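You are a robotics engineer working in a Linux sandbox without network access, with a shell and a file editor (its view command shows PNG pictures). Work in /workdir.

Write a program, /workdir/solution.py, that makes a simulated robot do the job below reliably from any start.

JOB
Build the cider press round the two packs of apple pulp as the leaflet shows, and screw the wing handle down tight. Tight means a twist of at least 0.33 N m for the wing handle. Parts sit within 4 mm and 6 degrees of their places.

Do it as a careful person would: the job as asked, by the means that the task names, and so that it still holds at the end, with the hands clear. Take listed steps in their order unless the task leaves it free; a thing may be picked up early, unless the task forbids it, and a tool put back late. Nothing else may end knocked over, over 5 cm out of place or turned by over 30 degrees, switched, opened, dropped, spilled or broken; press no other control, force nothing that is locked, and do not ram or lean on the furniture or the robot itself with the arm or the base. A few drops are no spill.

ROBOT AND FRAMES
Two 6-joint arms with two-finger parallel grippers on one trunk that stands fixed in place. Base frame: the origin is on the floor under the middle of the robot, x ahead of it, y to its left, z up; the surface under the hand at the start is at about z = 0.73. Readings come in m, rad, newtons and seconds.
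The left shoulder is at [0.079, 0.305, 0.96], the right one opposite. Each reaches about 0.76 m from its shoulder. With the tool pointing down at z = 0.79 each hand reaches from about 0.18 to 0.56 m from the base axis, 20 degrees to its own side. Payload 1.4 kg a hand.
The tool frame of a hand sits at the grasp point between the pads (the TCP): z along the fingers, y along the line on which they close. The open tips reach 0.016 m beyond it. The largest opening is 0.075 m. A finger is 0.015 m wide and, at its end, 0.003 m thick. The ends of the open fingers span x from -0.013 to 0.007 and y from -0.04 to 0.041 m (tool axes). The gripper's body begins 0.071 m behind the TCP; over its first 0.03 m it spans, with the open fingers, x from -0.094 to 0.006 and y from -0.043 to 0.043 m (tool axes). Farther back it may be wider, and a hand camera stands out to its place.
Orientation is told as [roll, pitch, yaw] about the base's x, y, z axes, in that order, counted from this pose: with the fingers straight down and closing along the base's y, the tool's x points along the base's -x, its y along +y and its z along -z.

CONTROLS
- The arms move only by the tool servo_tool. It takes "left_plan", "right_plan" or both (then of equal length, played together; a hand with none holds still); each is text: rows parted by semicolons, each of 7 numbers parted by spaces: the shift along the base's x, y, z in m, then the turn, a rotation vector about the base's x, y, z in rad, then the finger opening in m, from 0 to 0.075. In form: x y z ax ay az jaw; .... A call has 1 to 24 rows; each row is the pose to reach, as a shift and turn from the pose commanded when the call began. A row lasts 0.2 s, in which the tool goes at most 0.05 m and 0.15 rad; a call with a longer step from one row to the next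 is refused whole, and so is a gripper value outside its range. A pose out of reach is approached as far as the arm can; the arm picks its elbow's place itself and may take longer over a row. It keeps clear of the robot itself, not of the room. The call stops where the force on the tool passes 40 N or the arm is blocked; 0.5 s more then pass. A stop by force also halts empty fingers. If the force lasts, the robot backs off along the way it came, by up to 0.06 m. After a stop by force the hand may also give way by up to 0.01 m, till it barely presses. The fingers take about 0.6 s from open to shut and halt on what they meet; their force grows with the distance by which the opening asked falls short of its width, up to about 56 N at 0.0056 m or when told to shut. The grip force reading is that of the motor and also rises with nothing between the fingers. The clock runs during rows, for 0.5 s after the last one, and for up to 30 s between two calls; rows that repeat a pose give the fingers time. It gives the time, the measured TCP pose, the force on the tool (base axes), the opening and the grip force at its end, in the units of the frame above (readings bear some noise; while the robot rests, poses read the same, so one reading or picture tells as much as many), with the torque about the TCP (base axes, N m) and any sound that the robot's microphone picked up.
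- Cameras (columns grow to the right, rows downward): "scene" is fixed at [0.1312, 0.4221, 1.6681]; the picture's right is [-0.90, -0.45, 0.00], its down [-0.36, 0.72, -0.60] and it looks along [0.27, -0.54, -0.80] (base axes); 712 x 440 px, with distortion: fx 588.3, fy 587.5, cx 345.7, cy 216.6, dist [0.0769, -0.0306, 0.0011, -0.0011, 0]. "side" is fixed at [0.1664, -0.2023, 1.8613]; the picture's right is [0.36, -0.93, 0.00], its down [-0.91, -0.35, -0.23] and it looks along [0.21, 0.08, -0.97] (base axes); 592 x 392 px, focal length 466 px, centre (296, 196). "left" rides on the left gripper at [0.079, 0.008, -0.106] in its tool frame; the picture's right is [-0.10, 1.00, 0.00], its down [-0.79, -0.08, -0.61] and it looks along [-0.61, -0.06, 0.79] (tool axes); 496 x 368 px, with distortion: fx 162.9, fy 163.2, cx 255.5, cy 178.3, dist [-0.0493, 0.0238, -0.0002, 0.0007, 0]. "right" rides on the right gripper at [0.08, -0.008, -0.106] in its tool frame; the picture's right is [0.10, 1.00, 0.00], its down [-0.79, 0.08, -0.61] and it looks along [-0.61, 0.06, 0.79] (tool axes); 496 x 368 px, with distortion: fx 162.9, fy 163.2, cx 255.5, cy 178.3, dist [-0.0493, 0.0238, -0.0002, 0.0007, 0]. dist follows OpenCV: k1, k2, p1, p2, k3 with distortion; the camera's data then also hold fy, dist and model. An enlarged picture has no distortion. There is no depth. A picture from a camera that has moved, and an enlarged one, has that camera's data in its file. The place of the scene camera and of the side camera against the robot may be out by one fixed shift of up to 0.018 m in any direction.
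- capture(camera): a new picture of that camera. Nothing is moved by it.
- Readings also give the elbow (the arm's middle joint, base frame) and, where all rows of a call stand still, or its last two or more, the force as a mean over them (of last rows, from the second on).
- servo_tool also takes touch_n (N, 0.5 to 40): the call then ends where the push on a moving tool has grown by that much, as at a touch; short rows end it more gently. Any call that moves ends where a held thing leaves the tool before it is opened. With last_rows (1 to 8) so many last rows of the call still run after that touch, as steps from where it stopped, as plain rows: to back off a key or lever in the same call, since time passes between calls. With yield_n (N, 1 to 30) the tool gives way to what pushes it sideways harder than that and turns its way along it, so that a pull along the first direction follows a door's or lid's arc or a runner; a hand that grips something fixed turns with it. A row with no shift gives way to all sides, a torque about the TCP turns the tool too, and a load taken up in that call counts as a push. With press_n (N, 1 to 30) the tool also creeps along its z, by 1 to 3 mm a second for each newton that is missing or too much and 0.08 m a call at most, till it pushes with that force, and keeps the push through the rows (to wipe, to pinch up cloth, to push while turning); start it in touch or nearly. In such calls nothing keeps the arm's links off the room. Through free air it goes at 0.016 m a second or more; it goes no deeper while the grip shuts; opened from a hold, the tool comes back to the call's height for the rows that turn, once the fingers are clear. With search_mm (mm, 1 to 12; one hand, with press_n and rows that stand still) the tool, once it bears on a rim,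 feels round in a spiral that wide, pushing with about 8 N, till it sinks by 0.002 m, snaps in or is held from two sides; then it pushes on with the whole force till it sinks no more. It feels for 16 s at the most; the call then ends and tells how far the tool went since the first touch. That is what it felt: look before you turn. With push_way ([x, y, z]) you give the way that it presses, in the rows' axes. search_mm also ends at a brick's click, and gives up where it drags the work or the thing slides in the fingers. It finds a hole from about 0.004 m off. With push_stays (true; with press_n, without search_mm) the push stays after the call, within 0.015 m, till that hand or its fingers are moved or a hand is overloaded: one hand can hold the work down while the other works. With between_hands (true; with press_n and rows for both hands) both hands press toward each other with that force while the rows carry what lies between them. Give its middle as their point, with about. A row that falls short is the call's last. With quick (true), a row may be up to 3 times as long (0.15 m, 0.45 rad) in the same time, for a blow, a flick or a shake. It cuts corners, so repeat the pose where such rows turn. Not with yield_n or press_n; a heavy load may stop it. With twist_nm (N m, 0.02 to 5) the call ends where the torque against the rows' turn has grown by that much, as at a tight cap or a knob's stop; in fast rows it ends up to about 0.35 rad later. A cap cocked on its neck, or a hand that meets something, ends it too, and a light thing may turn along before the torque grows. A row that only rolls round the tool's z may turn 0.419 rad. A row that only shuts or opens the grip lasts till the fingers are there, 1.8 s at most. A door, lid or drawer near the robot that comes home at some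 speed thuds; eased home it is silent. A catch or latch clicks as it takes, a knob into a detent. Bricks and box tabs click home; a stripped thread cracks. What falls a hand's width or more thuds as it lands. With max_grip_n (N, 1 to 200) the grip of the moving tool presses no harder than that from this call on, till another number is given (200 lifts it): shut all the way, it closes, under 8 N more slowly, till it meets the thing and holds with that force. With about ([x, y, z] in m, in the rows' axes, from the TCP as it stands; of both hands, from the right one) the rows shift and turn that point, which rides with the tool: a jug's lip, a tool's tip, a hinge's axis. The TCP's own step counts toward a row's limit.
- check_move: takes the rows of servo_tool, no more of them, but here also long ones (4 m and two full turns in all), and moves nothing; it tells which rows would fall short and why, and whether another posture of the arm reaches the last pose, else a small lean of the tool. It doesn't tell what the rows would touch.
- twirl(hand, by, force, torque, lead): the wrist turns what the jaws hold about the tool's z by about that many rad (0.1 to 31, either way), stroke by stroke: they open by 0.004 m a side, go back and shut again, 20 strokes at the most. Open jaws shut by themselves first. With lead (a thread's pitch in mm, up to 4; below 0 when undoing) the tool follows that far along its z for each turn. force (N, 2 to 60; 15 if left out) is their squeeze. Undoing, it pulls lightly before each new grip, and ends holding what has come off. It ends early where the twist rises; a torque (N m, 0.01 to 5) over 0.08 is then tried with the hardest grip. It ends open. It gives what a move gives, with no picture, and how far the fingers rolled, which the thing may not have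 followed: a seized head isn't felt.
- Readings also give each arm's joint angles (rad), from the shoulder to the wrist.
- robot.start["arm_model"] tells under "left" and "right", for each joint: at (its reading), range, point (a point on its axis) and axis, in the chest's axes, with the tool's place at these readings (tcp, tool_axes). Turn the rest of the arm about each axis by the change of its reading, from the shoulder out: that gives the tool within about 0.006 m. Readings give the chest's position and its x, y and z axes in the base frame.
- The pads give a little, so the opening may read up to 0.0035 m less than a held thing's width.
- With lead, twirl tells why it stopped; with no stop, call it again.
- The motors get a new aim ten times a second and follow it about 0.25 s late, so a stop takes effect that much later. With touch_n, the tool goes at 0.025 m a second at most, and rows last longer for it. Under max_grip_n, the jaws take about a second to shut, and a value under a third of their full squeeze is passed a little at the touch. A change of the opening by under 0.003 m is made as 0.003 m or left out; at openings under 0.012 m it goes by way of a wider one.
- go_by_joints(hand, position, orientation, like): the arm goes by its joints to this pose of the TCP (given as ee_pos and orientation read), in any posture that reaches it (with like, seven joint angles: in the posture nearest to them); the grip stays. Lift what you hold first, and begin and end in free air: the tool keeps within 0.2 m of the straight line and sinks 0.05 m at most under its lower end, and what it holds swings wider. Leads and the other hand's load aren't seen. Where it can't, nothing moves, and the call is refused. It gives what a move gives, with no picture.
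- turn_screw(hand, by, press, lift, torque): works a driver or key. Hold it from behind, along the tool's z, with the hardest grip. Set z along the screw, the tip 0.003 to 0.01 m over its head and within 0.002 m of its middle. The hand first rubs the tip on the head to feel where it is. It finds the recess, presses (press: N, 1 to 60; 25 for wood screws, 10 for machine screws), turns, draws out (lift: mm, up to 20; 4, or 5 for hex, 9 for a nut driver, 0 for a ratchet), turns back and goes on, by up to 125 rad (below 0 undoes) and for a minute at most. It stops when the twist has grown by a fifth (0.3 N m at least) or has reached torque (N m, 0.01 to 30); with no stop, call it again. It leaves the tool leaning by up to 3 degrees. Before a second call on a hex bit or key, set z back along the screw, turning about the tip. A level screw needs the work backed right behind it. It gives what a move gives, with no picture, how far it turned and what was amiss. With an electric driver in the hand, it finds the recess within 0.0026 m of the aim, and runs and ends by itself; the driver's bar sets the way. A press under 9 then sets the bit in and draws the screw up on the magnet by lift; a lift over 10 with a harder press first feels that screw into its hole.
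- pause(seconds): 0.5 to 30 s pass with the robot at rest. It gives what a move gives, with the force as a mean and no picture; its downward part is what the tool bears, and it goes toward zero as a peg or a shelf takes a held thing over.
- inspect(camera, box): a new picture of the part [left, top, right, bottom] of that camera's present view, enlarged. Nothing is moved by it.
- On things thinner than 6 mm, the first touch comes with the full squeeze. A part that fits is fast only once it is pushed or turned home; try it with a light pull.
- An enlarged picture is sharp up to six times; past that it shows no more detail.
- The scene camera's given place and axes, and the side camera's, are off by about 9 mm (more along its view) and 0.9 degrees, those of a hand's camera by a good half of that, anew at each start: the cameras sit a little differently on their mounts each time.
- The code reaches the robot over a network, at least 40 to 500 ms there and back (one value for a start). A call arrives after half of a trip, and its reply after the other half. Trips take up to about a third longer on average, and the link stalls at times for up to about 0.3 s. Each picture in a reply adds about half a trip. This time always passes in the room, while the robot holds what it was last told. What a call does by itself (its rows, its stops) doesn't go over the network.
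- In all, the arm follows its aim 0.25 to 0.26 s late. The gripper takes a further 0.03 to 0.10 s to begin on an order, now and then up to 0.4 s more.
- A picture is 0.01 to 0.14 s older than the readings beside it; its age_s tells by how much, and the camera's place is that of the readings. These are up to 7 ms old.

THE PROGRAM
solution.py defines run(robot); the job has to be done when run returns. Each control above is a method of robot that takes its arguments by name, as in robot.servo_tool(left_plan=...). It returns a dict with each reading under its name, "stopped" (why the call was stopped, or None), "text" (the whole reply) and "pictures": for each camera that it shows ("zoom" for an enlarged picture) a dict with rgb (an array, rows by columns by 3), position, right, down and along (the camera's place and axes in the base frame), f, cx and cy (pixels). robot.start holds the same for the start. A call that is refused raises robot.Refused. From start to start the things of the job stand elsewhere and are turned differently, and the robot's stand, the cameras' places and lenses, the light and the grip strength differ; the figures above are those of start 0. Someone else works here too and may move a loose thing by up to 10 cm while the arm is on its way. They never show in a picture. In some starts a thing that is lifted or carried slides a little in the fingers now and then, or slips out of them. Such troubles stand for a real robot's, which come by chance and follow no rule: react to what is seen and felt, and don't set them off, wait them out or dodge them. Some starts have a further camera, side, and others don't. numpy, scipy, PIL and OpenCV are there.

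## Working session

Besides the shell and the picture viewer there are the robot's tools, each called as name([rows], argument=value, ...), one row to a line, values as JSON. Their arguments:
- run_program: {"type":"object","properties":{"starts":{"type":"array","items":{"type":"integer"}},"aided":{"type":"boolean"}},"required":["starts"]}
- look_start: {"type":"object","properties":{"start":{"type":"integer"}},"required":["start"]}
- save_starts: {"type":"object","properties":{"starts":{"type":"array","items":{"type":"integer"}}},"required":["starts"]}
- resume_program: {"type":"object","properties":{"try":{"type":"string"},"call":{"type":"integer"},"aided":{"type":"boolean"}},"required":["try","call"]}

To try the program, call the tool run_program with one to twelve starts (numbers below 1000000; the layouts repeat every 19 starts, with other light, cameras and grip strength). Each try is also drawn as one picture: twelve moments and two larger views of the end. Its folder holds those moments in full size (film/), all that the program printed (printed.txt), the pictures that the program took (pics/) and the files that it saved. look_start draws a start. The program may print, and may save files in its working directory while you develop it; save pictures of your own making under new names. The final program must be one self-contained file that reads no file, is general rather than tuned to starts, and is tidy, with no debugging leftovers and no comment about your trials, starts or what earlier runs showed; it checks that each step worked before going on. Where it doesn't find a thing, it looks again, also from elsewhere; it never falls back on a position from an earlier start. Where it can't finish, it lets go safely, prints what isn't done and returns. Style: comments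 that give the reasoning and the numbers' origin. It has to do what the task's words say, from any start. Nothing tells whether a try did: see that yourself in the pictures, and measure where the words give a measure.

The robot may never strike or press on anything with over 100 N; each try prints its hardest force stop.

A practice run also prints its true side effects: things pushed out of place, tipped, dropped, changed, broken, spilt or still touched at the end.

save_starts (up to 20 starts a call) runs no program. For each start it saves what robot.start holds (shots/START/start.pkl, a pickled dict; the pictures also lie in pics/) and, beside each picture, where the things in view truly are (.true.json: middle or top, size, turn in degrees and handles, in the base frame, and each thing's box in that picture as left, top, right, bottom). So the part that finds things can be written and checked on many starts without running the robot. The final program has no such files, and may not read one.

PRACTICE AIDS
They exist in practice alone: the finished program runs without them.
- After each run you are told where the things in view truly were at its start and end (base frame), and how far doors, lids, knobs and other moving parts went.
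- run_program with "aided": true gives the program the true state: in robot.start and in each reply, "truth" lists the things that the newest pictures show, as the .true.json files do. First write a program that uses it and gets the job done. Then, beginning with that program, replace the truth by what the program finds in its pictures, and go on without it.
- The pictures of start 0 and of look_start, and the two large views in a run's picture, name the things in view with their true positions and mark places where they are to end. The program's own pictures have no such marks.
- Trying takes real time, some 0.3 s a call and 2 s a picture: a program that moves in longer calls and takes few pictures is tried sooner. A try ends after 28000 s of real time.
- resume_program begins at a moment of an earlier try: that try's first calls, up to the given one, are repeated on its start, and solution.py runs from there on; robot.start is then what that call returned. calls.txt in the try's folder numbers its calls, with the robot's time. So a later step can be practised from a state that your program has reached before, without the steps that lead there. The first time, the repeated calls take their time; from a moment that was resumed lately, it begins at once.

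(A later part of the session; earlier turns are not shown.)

```bash
cd /workdir && cat src/e_parts.py && cat src/j_route.py
```

```text
# --------------------------------------------------------------------- parts
# All sizes are in metres and come from fitting these outlines to close pictures
# of the parts. Each part's frame has z up as it is fitted in the press, with its
# origin in the bottom face; round parts, packs and plates have it on their axis.
TABLE_Z, BOARD = 0.73, 0.008
SLOT_R, SLOT_TOP, PAN_FLOOR, SPINDLE_TOP, RAIL_H = 0.0616, 0.047, 0.030, 0.2155, 0.0223
STAVE = np.array([0.011, 0.042, 0.115])
PACK_R, PACK_FLAT, PACK_H = 0.0482, 0.0082, 0.094
HOOP_LIP, HOOP_H, PLATE_H, BLOCK_H, COLLAR_H, WING_H = 0.015, 0.0173, 0.037, 0.024, 0.014, 0.030
PITCH = 0.003    # of the spindle's thread, which is right-handed
GROOVES = (np.arange(4) - 1.5) * 0.055 + 0.0325
RACK_PLACES = [(x, y, BOARD) for x in GROOVES for y in (-0.045, 0.045)]


def pan_shape():
    """The spindle is the z axis, the spout points along -x and the rib runs along y."""
    s = Shape(0.003)
    s.arc(0.1006, 0.0447, 1, -1, 0.001)
    s.cylinder(0.107, 0.0275, 0.0447, 0.001, hollow=slab(PAN_FLOOR, 1, 0.1006))
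    s.cylinder(0.0059, PAN_FLOOR, SPINDLE_TOP - 0.004, edges="v")
    s.cylinder(0.0042, SPINDLE_TOP - 0.004, SPINDLE_TOP, edges="t")
    for k in range(8):
        a = (k + 0.5) * math.pi / 4
        slot = s.walls(oblong(0.0563, 0.067, -0.0211, 0.0211, a), PAN_FLOOR, SLOT_TOP + 1e-5, 0.0006, -1, "t")
        s.prism(oblong(0.0526, 0.072, -0.0246, 0.0246, a), PAN_FLOOR, SLOT_TOP, 0.0006, "t", slot)
    for a in (0, math.pi):
        s.prism(oblong(-0.0044, 0.0044, 0.007, 0.052, a), PAN_FLOOR, 0.0405, 0.0008, "t")
    gutter = s.walls(oblong(-0.14, -0.1, -0.012, 0.012), 0.026, 0.04, 0.0008, -1, "")
    s.prism(oblong(-0.1317, -0.1, -0.0157, 0.0157), 0.022, 0.038, 0.0008, "tbv", gutter)
    for k in range(4):
        a = (k + 0.5) * math.pi / 2
        s.cylinder(0.0135, 0, 0.029, 0, "b", centre=(0.0993 * math.cos(a), 0.0993 * math.sin(a)))
    return s.done()


def box_shape(x0, x1, y0, y1, z0, z1, bevel=0.0, step=0.002):
    s = Shape(step)
    s.prism(oblong(x0, x1, y0, y1), z0, z1, bevel)
    return s.done()


def stave_shape():
    """Both ends are chamfered all round."""
    s, (thick, wide, tall) = Shape(), STAVE * [0.5, 0.5, 1]
    rings = ((0.0016, 0), (0, 0.0032), (0, tall - 0.0032), (0.0016, tall))
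    s.loft([np.c_[oblong(cut - thick, thick - cut, cut - wide, wide - cut), [z] * 4] for cut, z in rings], crease=0.3)
    return s.done()


def pack_shape():
    s = Shape(0.003)
    rings = ((0.0025, 0), (0, 0.008), (0, PACK_H - 0.008), (0.0025, PACK_H))
    s.loft([bow(PACK_R - inset, PACK_FLAT + inset, z, 10) for inset, z in rings])
    return s.done()


def hoop_shape():
    """A skirt that goes round the staves, a lip that rests on them, and two tabs."""
    s = Shape(0.003)
    s.arc(0.0762, 0, -1)
    s.arc(0.0736, HOOP_H, 1)
    s.cylinder(0.0759, 0, HOOP_H, 0.002, "v", s.bore(0.0548, HOOP_LIP, HOOP_H, 0.0003))
    for a in (0, math.pi):
        s.prism(oblong(-0.0157, 0.0157, 0.0632, 0.0675, a), HOOP_H, 0.0412, 0.0012)
    return s.done()


def plate_shape():
    s = Shape()
    s.loft([bow(0.0515, 0.0078, z, 12) for z in (0, 0.0132)], 0.0003)
    s.prism(oblong(0.0212, 0.0368, -0.0298, 0.0298), 0.0132, PLATE_H, 0.001)
    return s.done()


def block_shape():
    s = Shape()
    s.prism(oblong(-0.046, 0.046, -0.018, 0.018), 0, BLOCK_H, 0.0003, hollow=s.bore(0.0069, 0, BLOCK_H))
    return s.done()


def collar_shape():
    s = Shape()
    s.cylinder(0.019, 0, COLLAR_H, 0.0007, hollow=s.bore(0.0066, 0, COLLAR_H, 0.0007))
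    return s.done()


def wing_shape():
    s = Shape()
    s.cylinder(0.015, 0, WING_H, 0.0007, hollow=s.bore(0.0061, 0, WING_H, 0.0005))
    for a in (0, math.pi):
        s.prism(oblong(-0.0055, 0.0055, 0.012, 0.0485, a), 0.013, WING_H, 0.0025)
    return s.done()


def board_shape(grooves=(), staves=()):
    """A board, with grooves across x, and with staves that stand in them."""
    s = Shape(0.004)
    s.prism(oblong(-0.15, 0.15, -0.115, 0.115), 0, BOARD, 0.0005)
    for x, side in itertools.product(grooves, (-0.0109, 0.0109)):
        s.prism(oblong(x + side - 0.0046, x + side + 0.0046, -0.0795, 0.0795), BOARD, BOARD + RAIL_H, 0.0005, "tv")
    for x, y, z in staves:
        s.prism(oblong(-0.0055, 0.0055, -0.021, 0.021) + [x, y], z, z + STAVE[2], 0.0015, "tv")
    return s.done()


def leaflet_shape():
    """An A3 card that leans back along x by 31 degrees, with its prop behind it."""
    s = Shape(0.012)
    s.loft([[[0.15, y, 0], [0, y, 0], [0.153, y, 0.2546]] for y in (-0.21, 0.21)])
    s.edges[s.edges[:, 0] > 0.601 * s.edges[:, 2] + 0.001, 14] = 2
    return s.done()


def finger_shape(sides, opening=0.0):
    """The fingers on the given sides (+1, -1) of the tool's y axis."""
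    s = Shape()
    # In mm: z, then x of the back and of the front, then the thickness.
    layers = [(-57, -90, 10, 22), (-45, -86, 9.4, 17.8), (-35, -60, 8.7, 14.3), (-24, -37.8, 7.9, 10.3),
              (-12, -27.7, 7, 6.7), (9, -12.1, 5.5, 4.2), (16, -6, 5, 3.2)]
    for side in sides:
        rings = [np.c_[oblong(back, front, *sorted(side * (np.array([0.5, thick]) + 500 * opening))), [z] * 4] / 1000
                 for z, back, front, thick in layers]
        for pair in zip(rings, rings[1:]):
            s.loft(pair)
    # No edge shows where two layers meet, and near its root the finger is only roughly of this shape.
    x, z, level = s.edges[:, 0], s.edges[:, 2], np.abs(s.edges[:, 5]) < 0.01
    s.edges[(level & (z < 0.015)) | (z < -0.045) | ((z < -0.024) & (x < 0)), 14] = 2
    return s.done()


def palm_shape():
    """The gripper's body and motor, in the tool's frame."""
    s = Shape(0.006)
    s.prism(oblong(-0.092, 0.008, -0.044, 0.044), -0.084, -0.057)
    s.cylinder(0.030, -0.2, -0.084, centre=(-TOOL_OFF, 0))
    return s.done()


def stalk_shape():
    """The hand's camera on its stalk, in the tool's frame."""
    s = Shape(0.006)
    s.prism(oblong(-0.02, 0.066, -0.016, 0.016), -0.125, -0.1)
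    s.prism(oblong(0.064, 0.101, -0.024, 0.024), -0.131, -0.092)
    return s.done()


FINGERS, PALM, STALK = {side: finger_shape([side]) for side in (1, -1)}, palm_shape(), stalk_shape()
# Boxes round the upper arm, the forearm and the wrist, each with the joint whose frame it rides in.
LIMBS = [(1, box_shape(-0.035, 0.035, -0.045, 0.045, 0.04, UPPER + 0.04, step=0.015)),
         (2, box_shape(-0.04, FORE + 0.035, -0.04, 0.04, 0.015, FORE_UP + 0.035, step=0.015)),
         (3, box_shape(-0.04, 0.08, -0.036, 0.036, -WRIST - 0.035, 0.035, step=0.012))]

SHOULDER = Shape(0.01)
SHOULDER.cylinder(0.058, -0.085, 0.04, centre=(0.01, 0))
SHOULDER.done()
# The palm, the camera and the limbs are known less well than the fingers, and count as that much larger.
MARGINS = {PALM: 0.002, STALK: 0.003, **{shape: 0.006 for _, shape in LIMBS}}


def hand_bodies(tool, opening):
    """Shapes and poses of the two fingers, the palm and the camera."""
    across = tool[..., :3, 1] * np.asarray(opening)[..., None] / 2
    return [(FINGERS[side], shifted(tool, side * across)) for side in FINGERS] + [(PALM, tool), (STALK, tool)]


def pinches(points, axis, width, cost=0.0, step=7.5):
    """Grips at `points` that close along `axis`, which is level or upright, coming from every direction round it."""
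    grips = []
    for point in np.array(points, float).reshape(-1, 3) / 1000:
        for angle in np.arange(-180, 180, step) * DEG:
            along = rot(np.multiply(axis, angle)) @ ([1, 0, 0] if axis[2] else -UP)
            # The middle of a pad's flat end lies 6 mm beyond the TCP.
            grips.append((pose(np.c_[np.cross(axis, along), axis, along], point - 0.006 * along), width / 1000, cost))
    return grips


class Kind:
    """A sort of part: its shape, the turns that leave it looking the same, and the ways to hold it.

    `rough` is how closely its outline follows the model, and `flips` tells if it is the same upside down.
    """

    def __init__(self, name, shape, symmetry=1, grips=(), rough=0.0003, flips=False):
        self.name, self.shape, self.rough = name, shape, rough
        self.turns = self.alike = np.array([pose(rz(2 * math.pi * k / symmetry)) for k in range(symmetry)])
        if flips:
            self.alike = np.vstack([self.turns, self.turns @ turned(np.eye(4), [math.pi, 0, 0], shape.middle * UP)])
        if grips:
            tools, widths, costs = map(np.array, zip(*grips))
            gaps = [clearance(body, poses, shape, np.eye(4), 0.003) for body, poses in hand_bodies(tools, widths + 0.006)]
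            free = np.min(gaps, 0) > 0.0015
            self.tools, self.widths, self.costs = tools[free], widths[free], costs[free]

    def mistrust(self, tool):
        """Make a grip that has failed, and those within 20 degrees of it, dearer."""
        self.costs[(self.tools[:, :3, :3] * tool[:3, :3]).sum((1, 2)) > 1 + 2 * math.cos(20 * DEG)] += 0.3


def part_kinds():
    """Points are in mm in the part's frame; a grip costs more the less firmly it holds."""
    x, y = np.eye(3)[:2]
    stave, pack, hoop, plate, block, collar, wing = ([] for _ in range(7))
    for z, cost in ((111, 1.0), (106, 0.4), (98, 0.1), (85, 0.1), (65, 0.2), (48, 0.3)):
        stave += pinches([0, 0, z], y, 42, cost + 0.3) + pinches([0, 0, z], x, 11, cost)
        stave += pinches([[0, -12, z], [0, 12, z]], x, 11, cost + 0.3, 15)
    hoop += pinches([0, 65.4, 32], y, 5.3) + pinches([0, 65.4, 32], -y, 5.3)
    for sign in (1, -1):
        for off, width, cost in ((0, 40, 0), (10, 39.7, 0.1), (17, 38.5, 0.4), (23, 37, 1.0)):
            for side in {off, -off}:
                pack += pinches([[8.2 + width / 2, side, z] for z in (84, 74, 55)], sign * x, width, cost)
        for a in np.arange(-60, 61, 20) * DEG:
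            hoop += pinches(rz(a) @ [66, 0, 13], sign * rz(a) @ x, 21, 0.8, 15)
        for off, cost in ((0, 0), (11, 0.2), (21, 0.5)):
            plate += pinches([[29, side, 28] for side in {off, -off}], sign * x, 15.6, cost)
        plate += pinches([29, 0, 28], sign * y, 59.6, 0.2)
    for off, cost in ((0, 0), (14, 0.2), (28, 0.6)):
        block += pinches([[side, 0, 15] for side in {off, -off}], y, 36, cost)
    for z, cost in ((10, 0), (12, 0.2), (14, 0.6)):
        collar += pinches([0, 0, z], y, 38, cost)
    for a in range(-40, 41, 10):
        wing += pinches([0, 0, 16], rz(a * DEG) @ x, 30, abs(a) / 50) + pinches([0, 0, 22], rz(a * DEG) @ x, 30, 0.2 + abs(a) / 50)
    wing += pinches([[0, 30, 22], [0, -30, 22]], x, 11, 0.5)
    # The rest are for parts that have fallen over. What lies flat leaves room only for the very fingertips.
    stave += pinches([[side, 0, z] for side in (-9, -6, 6, 9) for z in (95, 70)], y, 42, 1.2, 15)
    for sign in (1, -1):
        block += pinches([[side, up, 12] for side in (-24, 24) for up in (-8, 8)], sign * UP, 24, 1.2, 15)
        collar += pinches([[0, 17, 7], [0, -17, 7]], sign * UP, 14, 1.2, 15)
        wing += pinches([[up, side, 21.5] for side in (-32, 32) for up in (-3, 3)], sign * UP, 17, 1.2)
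        # On its round side a pack leaves room under its edge only, so the tips take it aslant to the flat side.
        for slant, side in itertools.product((22, 30), (1, -1)):
            across = rz(side * slant * DEG) @ x
            middle = [39.5, side * 27.6, 0] - 15.65 / across[0] * across + 10 * side * np.cross(UP, across)
            pack += pinches([middle + z * UP for z in (60, 74)], sign * across, 31.3 / across[0] + 1, slant / 15)
    return {kind.name: kind for kind in (
        Kind("pan", pan_shape()), Kind("leaflet", leaflet_shape(), rough=0.002),
        Kind("board", board_shape(), rough=0.0006), Kind("rack", board_shape(GROOVES), rough=0.0006),
        Kind("full rack", board_shape(GROOVES, RACK_PLACES), rough=0.0008),
        Kind("stave", stave_shape(), 2, stave, flips=True), Kind("pack", pack_shape(), 1, pack, 0.0015, flips=True),
        Kind("hoop", hoop_shape(), 2, hoop), Kind("plate", plate_shape(), 1, plate),
        Kind("block", block_shape(), 2, block, flips=True), Kind("collar", collar_shape(), 24, collar, flips=True),
        Kind("wing", wing_shape(), 2, wing))}


# ------------------------------------------------------------ moving the arms
LEVERS = np.array([0.5, 0.5, 0.4, 0.28, 0.22, 0.14])    # how far the hand moves, at most, for a rad of each joint


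def route(cell, arm, goal, margin=0.014):
    """A path of joint angles to `goal` that keeps `margin` from everything, or what its ends allow; None if none is found.

    It is the shortest way over a roadmap whose legs are only checked when they are wanted.
    """
    obstacles, rng = cell.obstacles(arm), np.random.default_rng(2)

    def gaps(q):
        return arm.room(q, arm.opening, obstacles, margin + 0.001, arm.held and (arm.held.shape, arm.held.local))

    def length(i, j):
        return norm((nodes[i] - nodes[j]) * LEVERS)

    def clear(i, j):
        s = np.linspace(0, 1, 2 + int(length(i, j) / 0.008))
        need = np.full(len(s), margin)
        for end, k, away in ((0, i, s), (1, j, 1 - s)):
            if k == end:
                need = np.minimum(need, end_gaps[end] - 0.0015 + 4 * margin * away * length(i, j))
        q = nodes[i] + np.outer(s, nodes[j] - nodes[i])
        return all((gaps(q[k::3]) >= need[k::3]).all() for k in range(min(3, len(s))))

    nodes = [arm.q, goal]
    end_gaps, checked = gaps(np.array(nodes)), {}
    lifted = np.array([shifted(arm.tool_at(q), shift) for q in nodes for shift in
                       [(-back, 0, up) for up in (0.02, 0.05, 0.085, 0.125) for back in (0, 0.04)]])
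    q, reserve = arm.solve(lifted)
    nodes += list(q[reserve > 0.02])
    for scatter in (0.0, 0.15, 0.3, 0.5, 0.5):
        if scatter:
            pairs = np.array(nodes)[rng.integers(len(nodes), size=(2, 60))]
            q = pairs[0] + rng.random((60, 1)) * (pairs[1] - pairs[0]) + scatter * rng.normal(size=(60, 6))
            q = q[arm.solve(arm.tool_at(q))[1] > 0.1]
            q = q[np.abs(arm.solve(arm.tool_at(q))[0] - q).max(1) < 1e-6]
            nodes += list(q[gaps(q) >= margin][:20]) if len(q) else []
        for _ in range(80):
            queue, reached, path = [(0.0, [0])], set(), None
            while queue and path is None:
                cost, way = heapq.heappop(queue)
                if way[-1] == 1:
                    path = way
                elif way[-1] not in reached:
                    reached.add(way[-1])
                    for k in set(range(len(nodes))) - reached:
                        if checked.get((way[-1], k), True):
                            heapq.heappush(queue, (cost + length(way[-1], k) + 0.01, way + [k]))
            if path is None:
                break
            for leg in zip(path, path[1:]):
                if leg not in checked:
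                    checked[leg] = clear(*leg)
                if not checked[leg]:
                    break
            else:
                return [nodes[i] + s * (nodes[j] - nodes[i]) for i, j in zip(path, path[1:])
                        for s in np.linspace(0, 1, 2 + int(length(i, j) / 0.02))[1:]]
    return None


def travel(cell, arm, T):
    """Take the tool to the pose T, round whatever is in the way."""
    q, reserve = arm.solve(T)
    for margin in (0.014, 0.008, 0.004) if reserve > 0 else ():
        if path := route(cell, arm, q, margin):
            return arm.follow(path, margin / 0.014)
    raise Trouble(f"no free way for the {arm.hand} arm")


def good_postures(arm, merit):
    """Joint angles with the hand well over the table, best first by merit(q, frames); drawn at random and refined."""
    rng = np.random.default_rng(3)
    low, high = np.array([-1.3, -1.0, -1.0, -2.0, -1.15, -1.8]), np.array([1.3, 1.4, 1.2, -0.2, 1.15, 1.8])
    q, kept, merits = rng.uniform(low, high, (20000, 6)), np.zeros((0, 6)), np.zeros(0)
    for scatter in (0.2, 0.1, 0):
        frames = arm.stand @ links(arm.hand, q)
        back, reserve = arm.solve(frames[:, 6])
        up = (frames[:, 6, 2, 3] > TABLE_Z + 0.13) & (frames[:, 6, 0, 3] > 0.1)
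        up &= (reserve > 0.12) & (np.abs(back - q).max(1) < 1e-6)
        kept, merits = np.vstack([kept, q[up]]), np.r_[merits, merit(q[up], frames[up])]
        best = np.argsort(-merits)[:1500]
        kept, merits = kept[best], merits[best]
        q = np.clip(np.repeat(kept[:150], 20, 0) + scatter * rng.normal(size=(3000, 6)), low, high)
    return kept


def take_posture(cell, arm, postures, shun=()):
    """Go to the first of the postures that has room, also from the bodies in `shun`, and a way to it."""
    margins = itertools.chain((0.014, 0.014, 0.008), itertools.repeat(0.004, 12))
    for batch in np.array_split(postures, 30):
        roomy = arm.room(batch, 0.075, cell.obstacles(arm) + list(shun), 0.035) >= 0.035
        for q, margin in zip(batch[roomy][:2], margins):
            if path := route(cell, arm, q, margin):
                return arm.follow(path, margin / 0.014)
    raise Trouble(f"no free place for the {arm.hand} arm")


def sight(camera, frames, pts):
    """For each posture, how finely a hand's camera sees level ground at the points (0: not at all), and its places."""
    eyes = frames[:, 6] @ camera.local
    rays = pts - eyes[:, None, :3, 3]
    in_tool, ranges = rays @ frames[:, 6, :3, :3], np.linalg.norm(rays, axis=2)
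    # As the camera sees them, the fingers begin 30 degrees off the tool's z.
    free = camera.lens.inside(camera.lens.project(rays @ eyes[:, :3, :3]), 8) & (-in_tool[..., 0] < 0.55 * in_tool[..., 2])
    steep = np.maximum(-rays[..., 2] / ranges, 0)
    near = max(0.18, 0.6 * norm(np.ptp(pts, axis=0)))
    return free * np.sqrt(steep * near / np.maximum(ranges, near)), eyes[:, :3, 3]


def shadow(cell, frames, pts):
    """For each posture, the share of the fixed cameras' rays to the points that the arm cuts."""
    joints = frames[..., :3, 3][:, [1, 2, 3, 5, 6]]
    knots = np.concatenate([joints, (joints[:, 1:] + joints[:, :-1]) / 2], 1)
    cut = []
    for eye in [camera.T[:3, 3] for camera in cell.cameras.values() if camera.parent is None]:
        rays = (pts - eye) / np.linalg.norm(pts - eye, axis=1, keepdims=True)
        aside = ((knots - eye) ** 2).sum(2)[..., None] - ((knots - eye) @ rays.T) ** 2
        cut.append((aside.min(1) < 0.08 ** 2).mean(1))
    return np.mean(cut, 0)


def vantage(cell, arm, pts, before):
    """Take a hand's camera to where it sees the points well, in another way than in the postures `before`."""
    def merit(q, frames):
        seen, eyes = sight(cell.cameras[arm.hand], frames, pts)
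        merits = seen.mean(1) * (seen > 0).mean(1)
        for old in [arm.q] + before[-6:]:
            eye = (arm.tool_at(old) @ cell.cameras[arm.hand].local)[:3, 3]
            merits *= 1 - np.exp(-((eyes - eye) ** 2).sum(1) / 0.16 ** 2 - ((q - old) ** 2).sum(1) / 3.0 ** 2)
        return merits

    take_posture(cell, arm, good_postures(arm, merit))
    before.append(arm.q)


def park(cell, arm, pts, shun=()):
    """Get an arm out of the way of the work at the points and of the fixed cameras, with its own camera on them."""
    middle = pts.mean(0)

    def merit(q, frames):
        hand = frames[:, 5:, :3, 3]
        away = np.linalg.norm((hand - middle)[..., :2], axis=2).min(1)
        aside = (SIDE[arm.hand] * (hand[..., 1] - middle[1])).min(1)
        near = np.maximum(0.3 - away, 0) + np.maximum(0.25 - aside, 0)
        return sight(cell.cameras[arm.hand], frames, pts)[0].mean(1) - 2 * shadow(cell, frames, pts) - 10 * near

    take_posture(cell, arm, good_postures(arm, merit), shun)
```

```bash
cd /workdir && cat src/m_work.py && cat src/l_tip.py && cat src/z_job.py
```

```text
# ------------------------------------------------------------------ handling
WEIGHTS = {"pack": 2.7, "stave": 0.4, "hoop": 2.0, "plate": 0.5, "block": 0.6, "collar": 0.5, "wing": 1.0}    # N


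def support(fits):
    """The share of good ones among the fits; one that saw little of the thing counts less."""
    return np.average([0] + [fit.good for fit in fits], weights=[0.1] + [min(fit.stretches, 20) for fit in fits])


class Worker:
    """Takes, carries and seats parts."""

    def __init__(self, cell, scout):
        self.cell, self.scout, self.width = cell, scout, 0.0

    def shows(self, thing, base, point, enough, wider=False):
        """Measure a thing against `base`; returns whether it shows where it should, or with `wider` near there."""
        if (there := support(self.cell.measure(thing, base, point, enough)) > 0.45) or not wider:
            return there
        thing.loosen(spread6(6, 8), pose(None, thing.middle))
        pts = thing.middle + 1.4 * (apply(thing.T, thing.shape.points) - thing.middle)
        with self.cell.all_views(pts, [base] * isinstance(base, Thing)) as shots:
            return support(self.cell.reconcile(thing, shots)) > 0.55

    def make_room(self, arm, postures, pts):
        """Have the other arm out of the way of an arm's postures, with its camera on the points."""
        cell, other = self.cell, self.cell.other(arm)
        shun = [(shape, T) for shape, poses in arm.bodies(postures, np.full(len(postures), 0.075)) for T in poses]
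        frames = other.stand @ links(other.hand, other.q[None])
        if (other.room(other.q[None], 0.075, shun, 0.03)[0] < 0.03 or shadow(cell, frames, pts)[0] > 0.2
                or sight(cell.cameras[other.hand], frames, pts)[0].min() == 0):
            park(cell, other, pts, shun)

    def set_fingers(self, arm, opening):
        """Change the opening, first drawing the hand away if the fingers would sweep over something."""
        if abs(arm.opening - opening) < 0.002:
            return
        sweep = np.linspace(arm.opening, opening, 4)
        for back, up in ((0, 0), (0, 0.03), (0.03, 0.03), (0, 0.06), (0.05, 0.06), (0.08, 0.1)):
            T = shifted(arm.T, [-back, 0, up])
            q, reserve = arm.solve(T)
            if reserve > 0.02 and arm.room(np.tile(q, (4, 1)), sweep, self.cell.obstacles(arm), 0.006).min() >= 0.006:
                if up:
                    travel(self.cell, arm, T)
                break
        arm.fingers(opening)

    def holds(self, arm):
        # The pads give by up to 3.5 mm, and packs are lumpy.
        return max(self.width - 0.008, 0.3 * self.width) < arm.opening < self.width + 0.005

    def grasp(self, call):
        """Close the fingers on a part."""
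        arm, thing, grip = call.arm, call.station.thing, call.grip
        thing.relabel(call.turn)
        self.set_fingers(arm, call.opening)
        travel(self.cell, arm, shifted(thing.T @ grip, call.off))
        for share, within in ((0.45, 0.002), (0, 0.0012)):
            thing.loosen(spread6([1.5, 1.5, 0.3], [0.3, 0.3, 1.5]), pose(None, thing.middle))
            if not self.shows(thing, arm, grip[:3, 3], within):
                raise Trouble(f"the {thing.name} is not where it was")
            arm.settle(shifted(thing.T @ grip, share * call.off), within)
        self.width = call.width
        arm.fingers(0)
        if not self.holds(arm):
            arm.fingers(call.opening)
            arm.line(shifted(arm.T, call.off))
            raise Trouble(f"the fingers have missed the {thing.name}")

    def take(self, call):
        cell, arm, thing, grip = self.cell, call.arm, call.station.thing, call.grip
        self.grasp(call)
        # Closing, the pads have centred the part and turned it flat against them, unless they meet it aslant.
        thing.attach(arm)
        thing.loosen(spread6([1, 4, 1], [4, 2, 4]), arm.T)
        A, rough, aslant = adjoint(inv(grip)), 1 + 1000 * thing.kind.rough, np.abs(grip[:3, 1]).max() < 0.99
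        firm = 1 / spread6([4, 0.4 * rough, 4], np.array([0.6 * rough, 6, 0.6 * rough]) + 4 * aslant) ** 2
        cell.belief.fuse(thing, arm, inv(grip), A.T @ np.diag(firm) @ A)
        arm.held, arm.load = thing, (WEIGHTS[thing.name], apply(thing.local, thing.shape.middle))
        arm.line(shifted(arm.T, call.station.lift), 0.008)

    def in_hand(self, call, base, enough):
        """Measure the held part against `base`; returns the call as it suits the way the part now sits."""
        arm, thing = call.arm, call.arm.held
        # It may have slid between the pads, or turned about the line on which they close.
        thing.loosen(spread6([1.5, 0.1, 1.5], [0.3, 2, 0.3]), arm.T)
        if not (self.holds(arm) and self.shows(thing, base, thing.shape.middle * [1, 1, 0], enough, wider=True)):
            raise Trouble(f"the {thing.name} is not in the fingers as it was")
        shift, turn = gap(inv(thing.local), call.grip)
        if norm(shift) > 0.003 or norm(turn) > 3 * DEG:
            call = call.station.as_held(arm)
        if call is None:
            raise Trouble(f"the {thing.name} has shifted too far in the fingers")
        return call

    def carry(self, call):
        """Bring the held part over its place."""
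        call = self.in_hand(call, call.arm, 0.002)
        travel(self.cell, call.arm, call.tool(call.station.lift))
        return self.in_hand(call, call.station.base, 0.001)

    def lower(self, call, height):
        """Lower the held part to `height` over its place, shaking it a little if it catches; returns if it got there."""
        arm = call.arm
        for radius in (0, 0, 0.0015, 0.003):
            if call.height() < height + 0.002:
                return True
            # The joints' friction holds the hand back by some millimetres, so it is asked to go deeper each time.
            aim = arm.aim_for(call.tool(height * UP)) if call.height() > height + 0.008 else shifted(arm.aim, -0.003 * UP)
            circle = [shifted(aim, radius * rz(a)[:, 0]) for a in np.arange(9) * math.pi / 4] if radius else []
            arm.move([*circle, aim], 0.004)
        return call.height() < height + 0.002

    def put(self, call, careful=True):
        """Set the held part down in its place, and let go; with care, only as long as it shows in the fingers."""
        arm, thing, seat = call.arm, call.arm.held, call.station.seat
        foot, entry = thing.shape.middle * [1, 1, 0], max(call.station.entry, call.drop)
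        for _ in range(4):
            arm.settle(call.tool((entry + 0.006) * UP), 0.0012, apply(thing.local, foot))
            with contextlib.suppress(*[Trouble] * (not careful)):
                call = self.in_hand(call, call.station.base, 0.0005 if call.station.entry else 0.0015)
            arm.settle(call.tool((entry + 0.004) * UP), 0.0007, apply(thing.local, foot))
            if self.lower(call, max(entry - 0.007, call.drop - 0.001)) and self.lower(call, call.drop - 0.001):
                if seat and seat.name == "wing":
                    self.start_thread(call)
                return self.let_go(call)
            arm.line(call.tool((entry + 0.008) * UP), 0.008)
        raise Trouble(f"the {thing.name} won't go home")

    def start_thread(self, call):
        """Press the held wing handle on the spindle, and turn it by up to a quarter so that the thread takes."""
        arm, hub = call.arm, apply(call.arm.held.local, [0, 0, 0])
        stroke = screwed(arm.T, self.cell.pan.T[:3, 3], np.arange(0, 91, 5) * DEG)
        q, reserve = arm.solve(stroke)
        free = (reserve > STRETCH) & (arm.room(q, call.opening, self.cell.obstacles(arm), 0.004) > 0.002)
        stroke = stroke[:1 + np.cumprod(free[1:]).sum()]
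        for tools in (stroke[:1], stroke):
            arm.move([arm.aim_for(T, -5 * UP, hub) for T in tools], 0.012)
        arm.move([arm.aim_for(arm.T)], 0.004)
        call.off = stroke[-1, :3, :3] @ stroke[0, :3, :3].T @ call.off

    def let_go(self, call):
        arm, thing = call.arm, call.arm.held
        # Relieved of the weight, the arm would spring up.
        before = arm.aim_for(arm.T)
        arm.load = 0.0, np.zeros(3)
        arm.move([arm.aim_for(arm.T) @ inv(before) @ arm.aim], 0.008)
        fall = call.height()
        arm.release()
        thing.local = shifted(thing.T, -fall * UP)
        thing.loosen(spread6(1.5, 1.5))
        arm.fingers(call.opening)
        arm.retrim()
        arm.line(shifted(arm.T, call.off), 0.01)

    def seated(self, thing, seat):
        """Whether a part is within the 4 mm and 6 degrees that the job allows, less what the cameras may be out."""
        place = self.cell.pan.T @ seat.local
        if seat.name in ("collar", "wing"):
            turn = tilt_of(thing.T)
        else:
            turn = min(norm(gap(place @ T, thing.T)[1]) for T in thing.kind.turns)
        return norm(thing.middle - apply(place, thing.shape.middle)) < 0.0038 and turn < 5 * DEG

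    def set_down(self, arm):
        """Get rid of the held part at a free place: upright if the grip allows, else just as it is held."""
        cell, thing = self.cell, arm.held
        for up, drops in ((UP, (0.001, 0.005)), (thing.T[2, :3], (0.002, 0.01, 0.025))):
            calls = [station.as_held(arm) for station in rests(cell, thing, cell.obstacles(), up, drops)]
            for call in sorted(filter(None, calls), key=lambda call: call.cost)[:3]:
                with contextlib.suppress(Trouble):
                    if arm.held and self.holds(arm):
                        travel(cell, arm, call.tool(call.station.lift))
                        self.put(call, careful=False)
            if not (arm.held and self.holds(arm)):
                return
        # With no way to a free place, it is left on whatever is right below.
        q, reserve = arm.solve(tools := shifted(arm.T, np.outer(np.arange(0, -0.3, -0.003), UP)))
        free = (reserve > 0.02) & (arm.room(q, arm.opening, cell.obstacles(arm), 0.002, (thing.shape, thing.local)) > 0.001)
        with contextlib.suppress(Trouble):
            arm.line(tools[np.cumprod(free[1:]).sum()], 0.008)
        arm.fingers(arm.opening + 0.012)

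    def withdraw(self, arm):
        """Raise the hand over all that may stand on the table."""
        up = max(0.04, TABLE_Z + 0.16 - arm.T[2, 3])
        for back in (0, 0.04, 0.08, 0.12, -0.04):
            with contextlib.suppress(Trouble):
                return travel(self.cell, arm, shifted(arm.T, [-back, 0, up]))

    def whereabouts(self, thing):
        """Look at a part that has been let go, and search for it if it isn't there; returns the part."""
        cell = self.cell
        # The pan stands loose, and may have been nudged.
        cell.pan.loosen(spread6([0.3, 0.3, 0], [0, 0, 0.15]))
        if self.shows(thing, cell.pan, thing.shape.middle, 0.0007, wider=True):
            return thing
        # It may be anywhere within 10 cm and more, so the hands keep over that ground.
        spot = np.r_[thing.middle[:2], TABLE_Z]
        cell.forget(thing)
        cell.fixtures.append((box_shape(-0.14, 0.14, -0.14, 0.14, 0, 0.12, step=0.1), pose(None, spot)))
        try:
            return self.scout.find([thing.name], spot)[0]
        finally:
            del cell.fixtures[-1]

    def recover(self, arm, thing):
        """After a mishap, empty the hand and draw it away."""
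        if arm.held and self.holds(arm):
            self.set_down(arm)
        arm.release()
        self.withdraw(arm)
        thing.loosen(spread6(1.5, 1.5))

    def move_on(self, things, seat):
        """Take one of the things a leg on its way to a seat; returns it."""
        first, second = plan(self.cell, things, seat)
        arm, thing, ends = first.arm, first.station.thing, [first.postures(), second.postures()]
        try:
            self.make_room(arm, np.vstack([*ends, np.linspace(ends[0][1], ends[1][1], 6)]), apply(second.T, thing.shape.corners))
            self.take(first)
            self.put(self.carry(second))
        except Trouble:
            thing.kind.mistrust(first.grip)
            self.recover(arm, thing)
        return thing

    def stand_up(self, pack):
        """Give a pack on its flat side the next of the pushes that stand it up; returns it."""
        cell = self.cell
        way, arm, R = best_righting(cell, pack)
        tools, board = way.tools(R), way.board
        try:
            self.make_room(arm, arm.solve(tools)[0], apply(pack.T, pack.shape.corners))
            self.set_fingers(arm, 0)
            travel(cell, arm, shifted(tools[0], 0.03 * UP))
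            if not self.shows(pack, arm, way.spot, 0.002) or norm(pack.middle - apply(way.course[0], pack.shape.middle)) > 0.004:
                return pack
            arm.settle(tools[0], 0.002)
            pack.reset(None, way.poses[-1], spread6(3, 3))
            arm.move([arm.aim_for(T, force, way.tip(R)) for T, force in zip(tools[1:], way.forces())], 0.004)
            arm.line(tools[-1], 0.008)
        except Trouble:
            pack.loosen(spread6(3, 3))
        self.withdraw(arm)
        # The board is loose, and may have slid a little with all that stands on it.
        for thing in cell.things:
            if thing not in (pack, board) and (np.abs(apply(inv(board.T), thing.middle)) < board.shape.high)[:2].all():
                thing.attach(board)
        board.loosen(spread6([3, 3, 0], [0, 0, 1]))
        cell.measure(board, cell.pan, board.shape.middle, 0.002)
        return pack

    def fill(self, seat):
        """Bring a part to a seat, by as many legs and tries as it takes; returns the part."""
        things = [t for t in self.cell.things if t.name == seat.name and not t.fitted]
        for _ in range(10):
            handy = [t for t in things if not on_flat_side(t)]
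            thing = self.whereabouts(self.move_on(handy, seat) if handy else self.stand_up(things[0]))
            if self.seated(thing, seat):
                thing.fitted = True
                thing.attach(self.cell.pan)
                return thing
            things = [thing]
        raise Trouble(f"a {seat.name} could not be fitted")


# --------------------------------------------------- a pack on its flat side
def on_flat_side(thing):
    return thing.name == "pack" and thing.T[2, 0] > 0.8


class Righting:
    """A way to stand up a pack that lies on its flat side, where it is too wide to grip and no finger gets under it.

    The shut fingers bear on one end. A first push takes the pack up to a board's edge and swings it round
    the corner that touches, till it is square to the edge. A second one tips it over the edge onto the board.
    `edge` is a frame on the board's upper edge with x pointing inward; `end` is the pack's z at the end that leads.
    """

    HEIGHT = 0.028    # of the fingertip over the flat side; the higher, the less it relies on friction
    # N toward the pivot, which gives the friction (a board slides at about 4), and along the way (half the weight).
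    PRESS, DRAG = 3.5, 1.5

    def __init__(self, pack, board, edge, end):
        self.pack, self.board, self.edge = pack, board, edge
        self.spot = np.array([PACK_FLAT + self.HEIGHT, 0, PACK_H - end])
        self.heading = pack.T[:3, :3] @ unit([0, 0, end - self.spot[2]])
        ahead, aside, _ = self.heading @ edge[:3, :3]
        self.skew = math.atan2(aside, ahead)
        corners = apply(pack.T, [[PACK_FLAT + BOARD, side * 0.045, end] for side in (1, -1)])
        depths = apply(inv(edge), corners)[:, 0]
        self.run = -depths.max() / max(ahead, 0.1)
        corner = corners[depths.argmax()] + self.run * self.heading
        up_to = shifted(pack.T, np.outer(np.linspace(0, 1, 4), self.run * self.heading))
        round_to = [turned(up_to[-1], -a * UP, corner) for a in np.linspace(0, self.skew, 7)]
        over = [turned(round_to[-1], a * DEG * edge[:3, 1], edge[:3, 3]) for a in range(0, 91, 6)]
        self.course = np.array([*up_to, *round_to, *over])
        self.square = abs(self.skew) < 4 * DEG and self.run < 0.005
        # The pack's poses in the push that is due, and the point about which it turns.
        self.poses = self.course[11:] if self.square else self.course[:11]
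        self.pivot = apply(over[0], [PACK_FLAT + BOARD, 0, end]) if self.square else corner

    def tip(self, R):
        """The foremost place on the end of the shut fingers, for a tool that is turned as R."""
        return np.r_[np.clip(4 * self.heading @ R, -1, 1)[:2] * [0.005, 0.003], 0.016]

    def tools(self, R):
        """The tool's poses: before the push, all through it, and after it."""
        tools = shifted(pose(R, -R @ self.tip(R)), apply(self.poses, self.spot[None])[:, 0])
        outward = (self.poses[[0, -1], :3, 2]) * (1 if self.spot[2] else -1)
        return np.array([shifted(tools[0], 0.012 * outward[0]), *tools, shifted(tools[-1], 0.02 * outward[1])])

    def forces(self):
        spots = apply(self.poses, self.spot[None])[:, 0]
        # Once the pack is over its pivot, its weight no longer holds it back.
        drags = self.DRAG * np.cos(np.linspace(0, math.pi / 2, len(spots)) * self.square)
        return [self.PRESS * unit(self.pivot - spot) + drag * unit(along)
                for spot, along, drag in zip(spots, np.gradient(spots, axis=0), drags)]


def best_righting(cell, pack):
    """The best way to stand a pack up at any edge of a board, with the arm and the turn of its tool."""
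    obstacles, choices = cell.obstacles(skip=[pack]), []
    for board, side, end in itertools.product(cell.boards(), range(4), (0, PACK_H)):
        facing = rz(side * math.pi / 2)
        half_depth, half_length, _ = np.abs(board.shape.high @ facing)
        way = Righting(pack, board, board.T @ pose(facing, facing @ [-half_depth, 0, BOARD]), end)
        along = apply(inv(way.edge) @ way.course[-1], pack.shape.middle)[1]
        if (abs(way.skew) > 60 * DEG or not -0.015 < way.run < 0.1 or abs(along) > half_length - 0.02
                or room([(pack.shape, shifted(way.course, 0.01 * UP))], obstacles, 0.002).min() < -0.003):
            continue
        for arm, lean, aside, roll in itertools.product(cell.arms.values(), (0, 12, 25, 40), (0, -15, 15, -30, 30), range(0, 360, 15)):
            R = rz(yaw_of(way.edge) + way.skew / 2) @ ry(-lean * DEG) @ rx(aside * DEG) @ rz(roll * DEG) @ TOOL_DOWN
            tools = way.tools(R)
            q, reserve = arm.solve(np.vstack([tools, shifted(tools[:1], 0.03 * UP)]))
            if reserve.min() > 0.1 and room(hand_bodies(tools[1:2], np.zeros(1)), [(pack.shape, pack.T)], 0.002)[0] > -0.002:
                cost = tightness(arm.room(q[::2], 0, obstacles, 0.008).min()) + 2 * max(0, 1 - reserve.min() / 0.5) ** 2
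                choices.append((cost + abs(way.skew) + 20 * way.run + (abs(aside) + abs(lean - 25)) / 150, way, arm, R))
    cost, *best = min(choices, key=lambda choice: choice[0], default=[np.inf])
    if cost == np.inf:
        raise Trouble("a pack lies on its flat side where it can't be stood up")
    return best


# ------------------------------------------------------------------- the job
def stand_clear(worker):
    """Set down whatever a hand still holds, and take both hands away from the press."""
    cell = worker.cell
    for arm in cell.arms.values():
        with contextlib.suppress(Trouble, cell.robot.Refused):
            if arm.held and worker.holds(arm):
                worker.set_down(arm)
            arm.release()
            if cell.pan:
                park(cell, arm, patch(cell.pan.T[:3, 3], 0.1, 0.1, 0.2))


def run(robot):
    cell = Cell(robot)
    worker = Worker(cell, Scout(cell))
    steps = leaflet_steps()
    try:
        worker.scout.set_out()
        while steps:
            seats = stave_order(cell, steps[0]) if steps[0][0].name == "stave" else steps[0]
            for seat in seats:
                part = worker.fill(seat)
            if part.name == "wing":
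                Handle(worker, part).screw_down()
            del steps[0]
        print("The press is built and the wing handle is tight.")
    except (Trouble, robot.Refused) as trouble:
        print(f"Stopped, as {trouble}. Not done: " + ", ".join(seats[0].name for seats in steps))
    stand_clear(worker)
```

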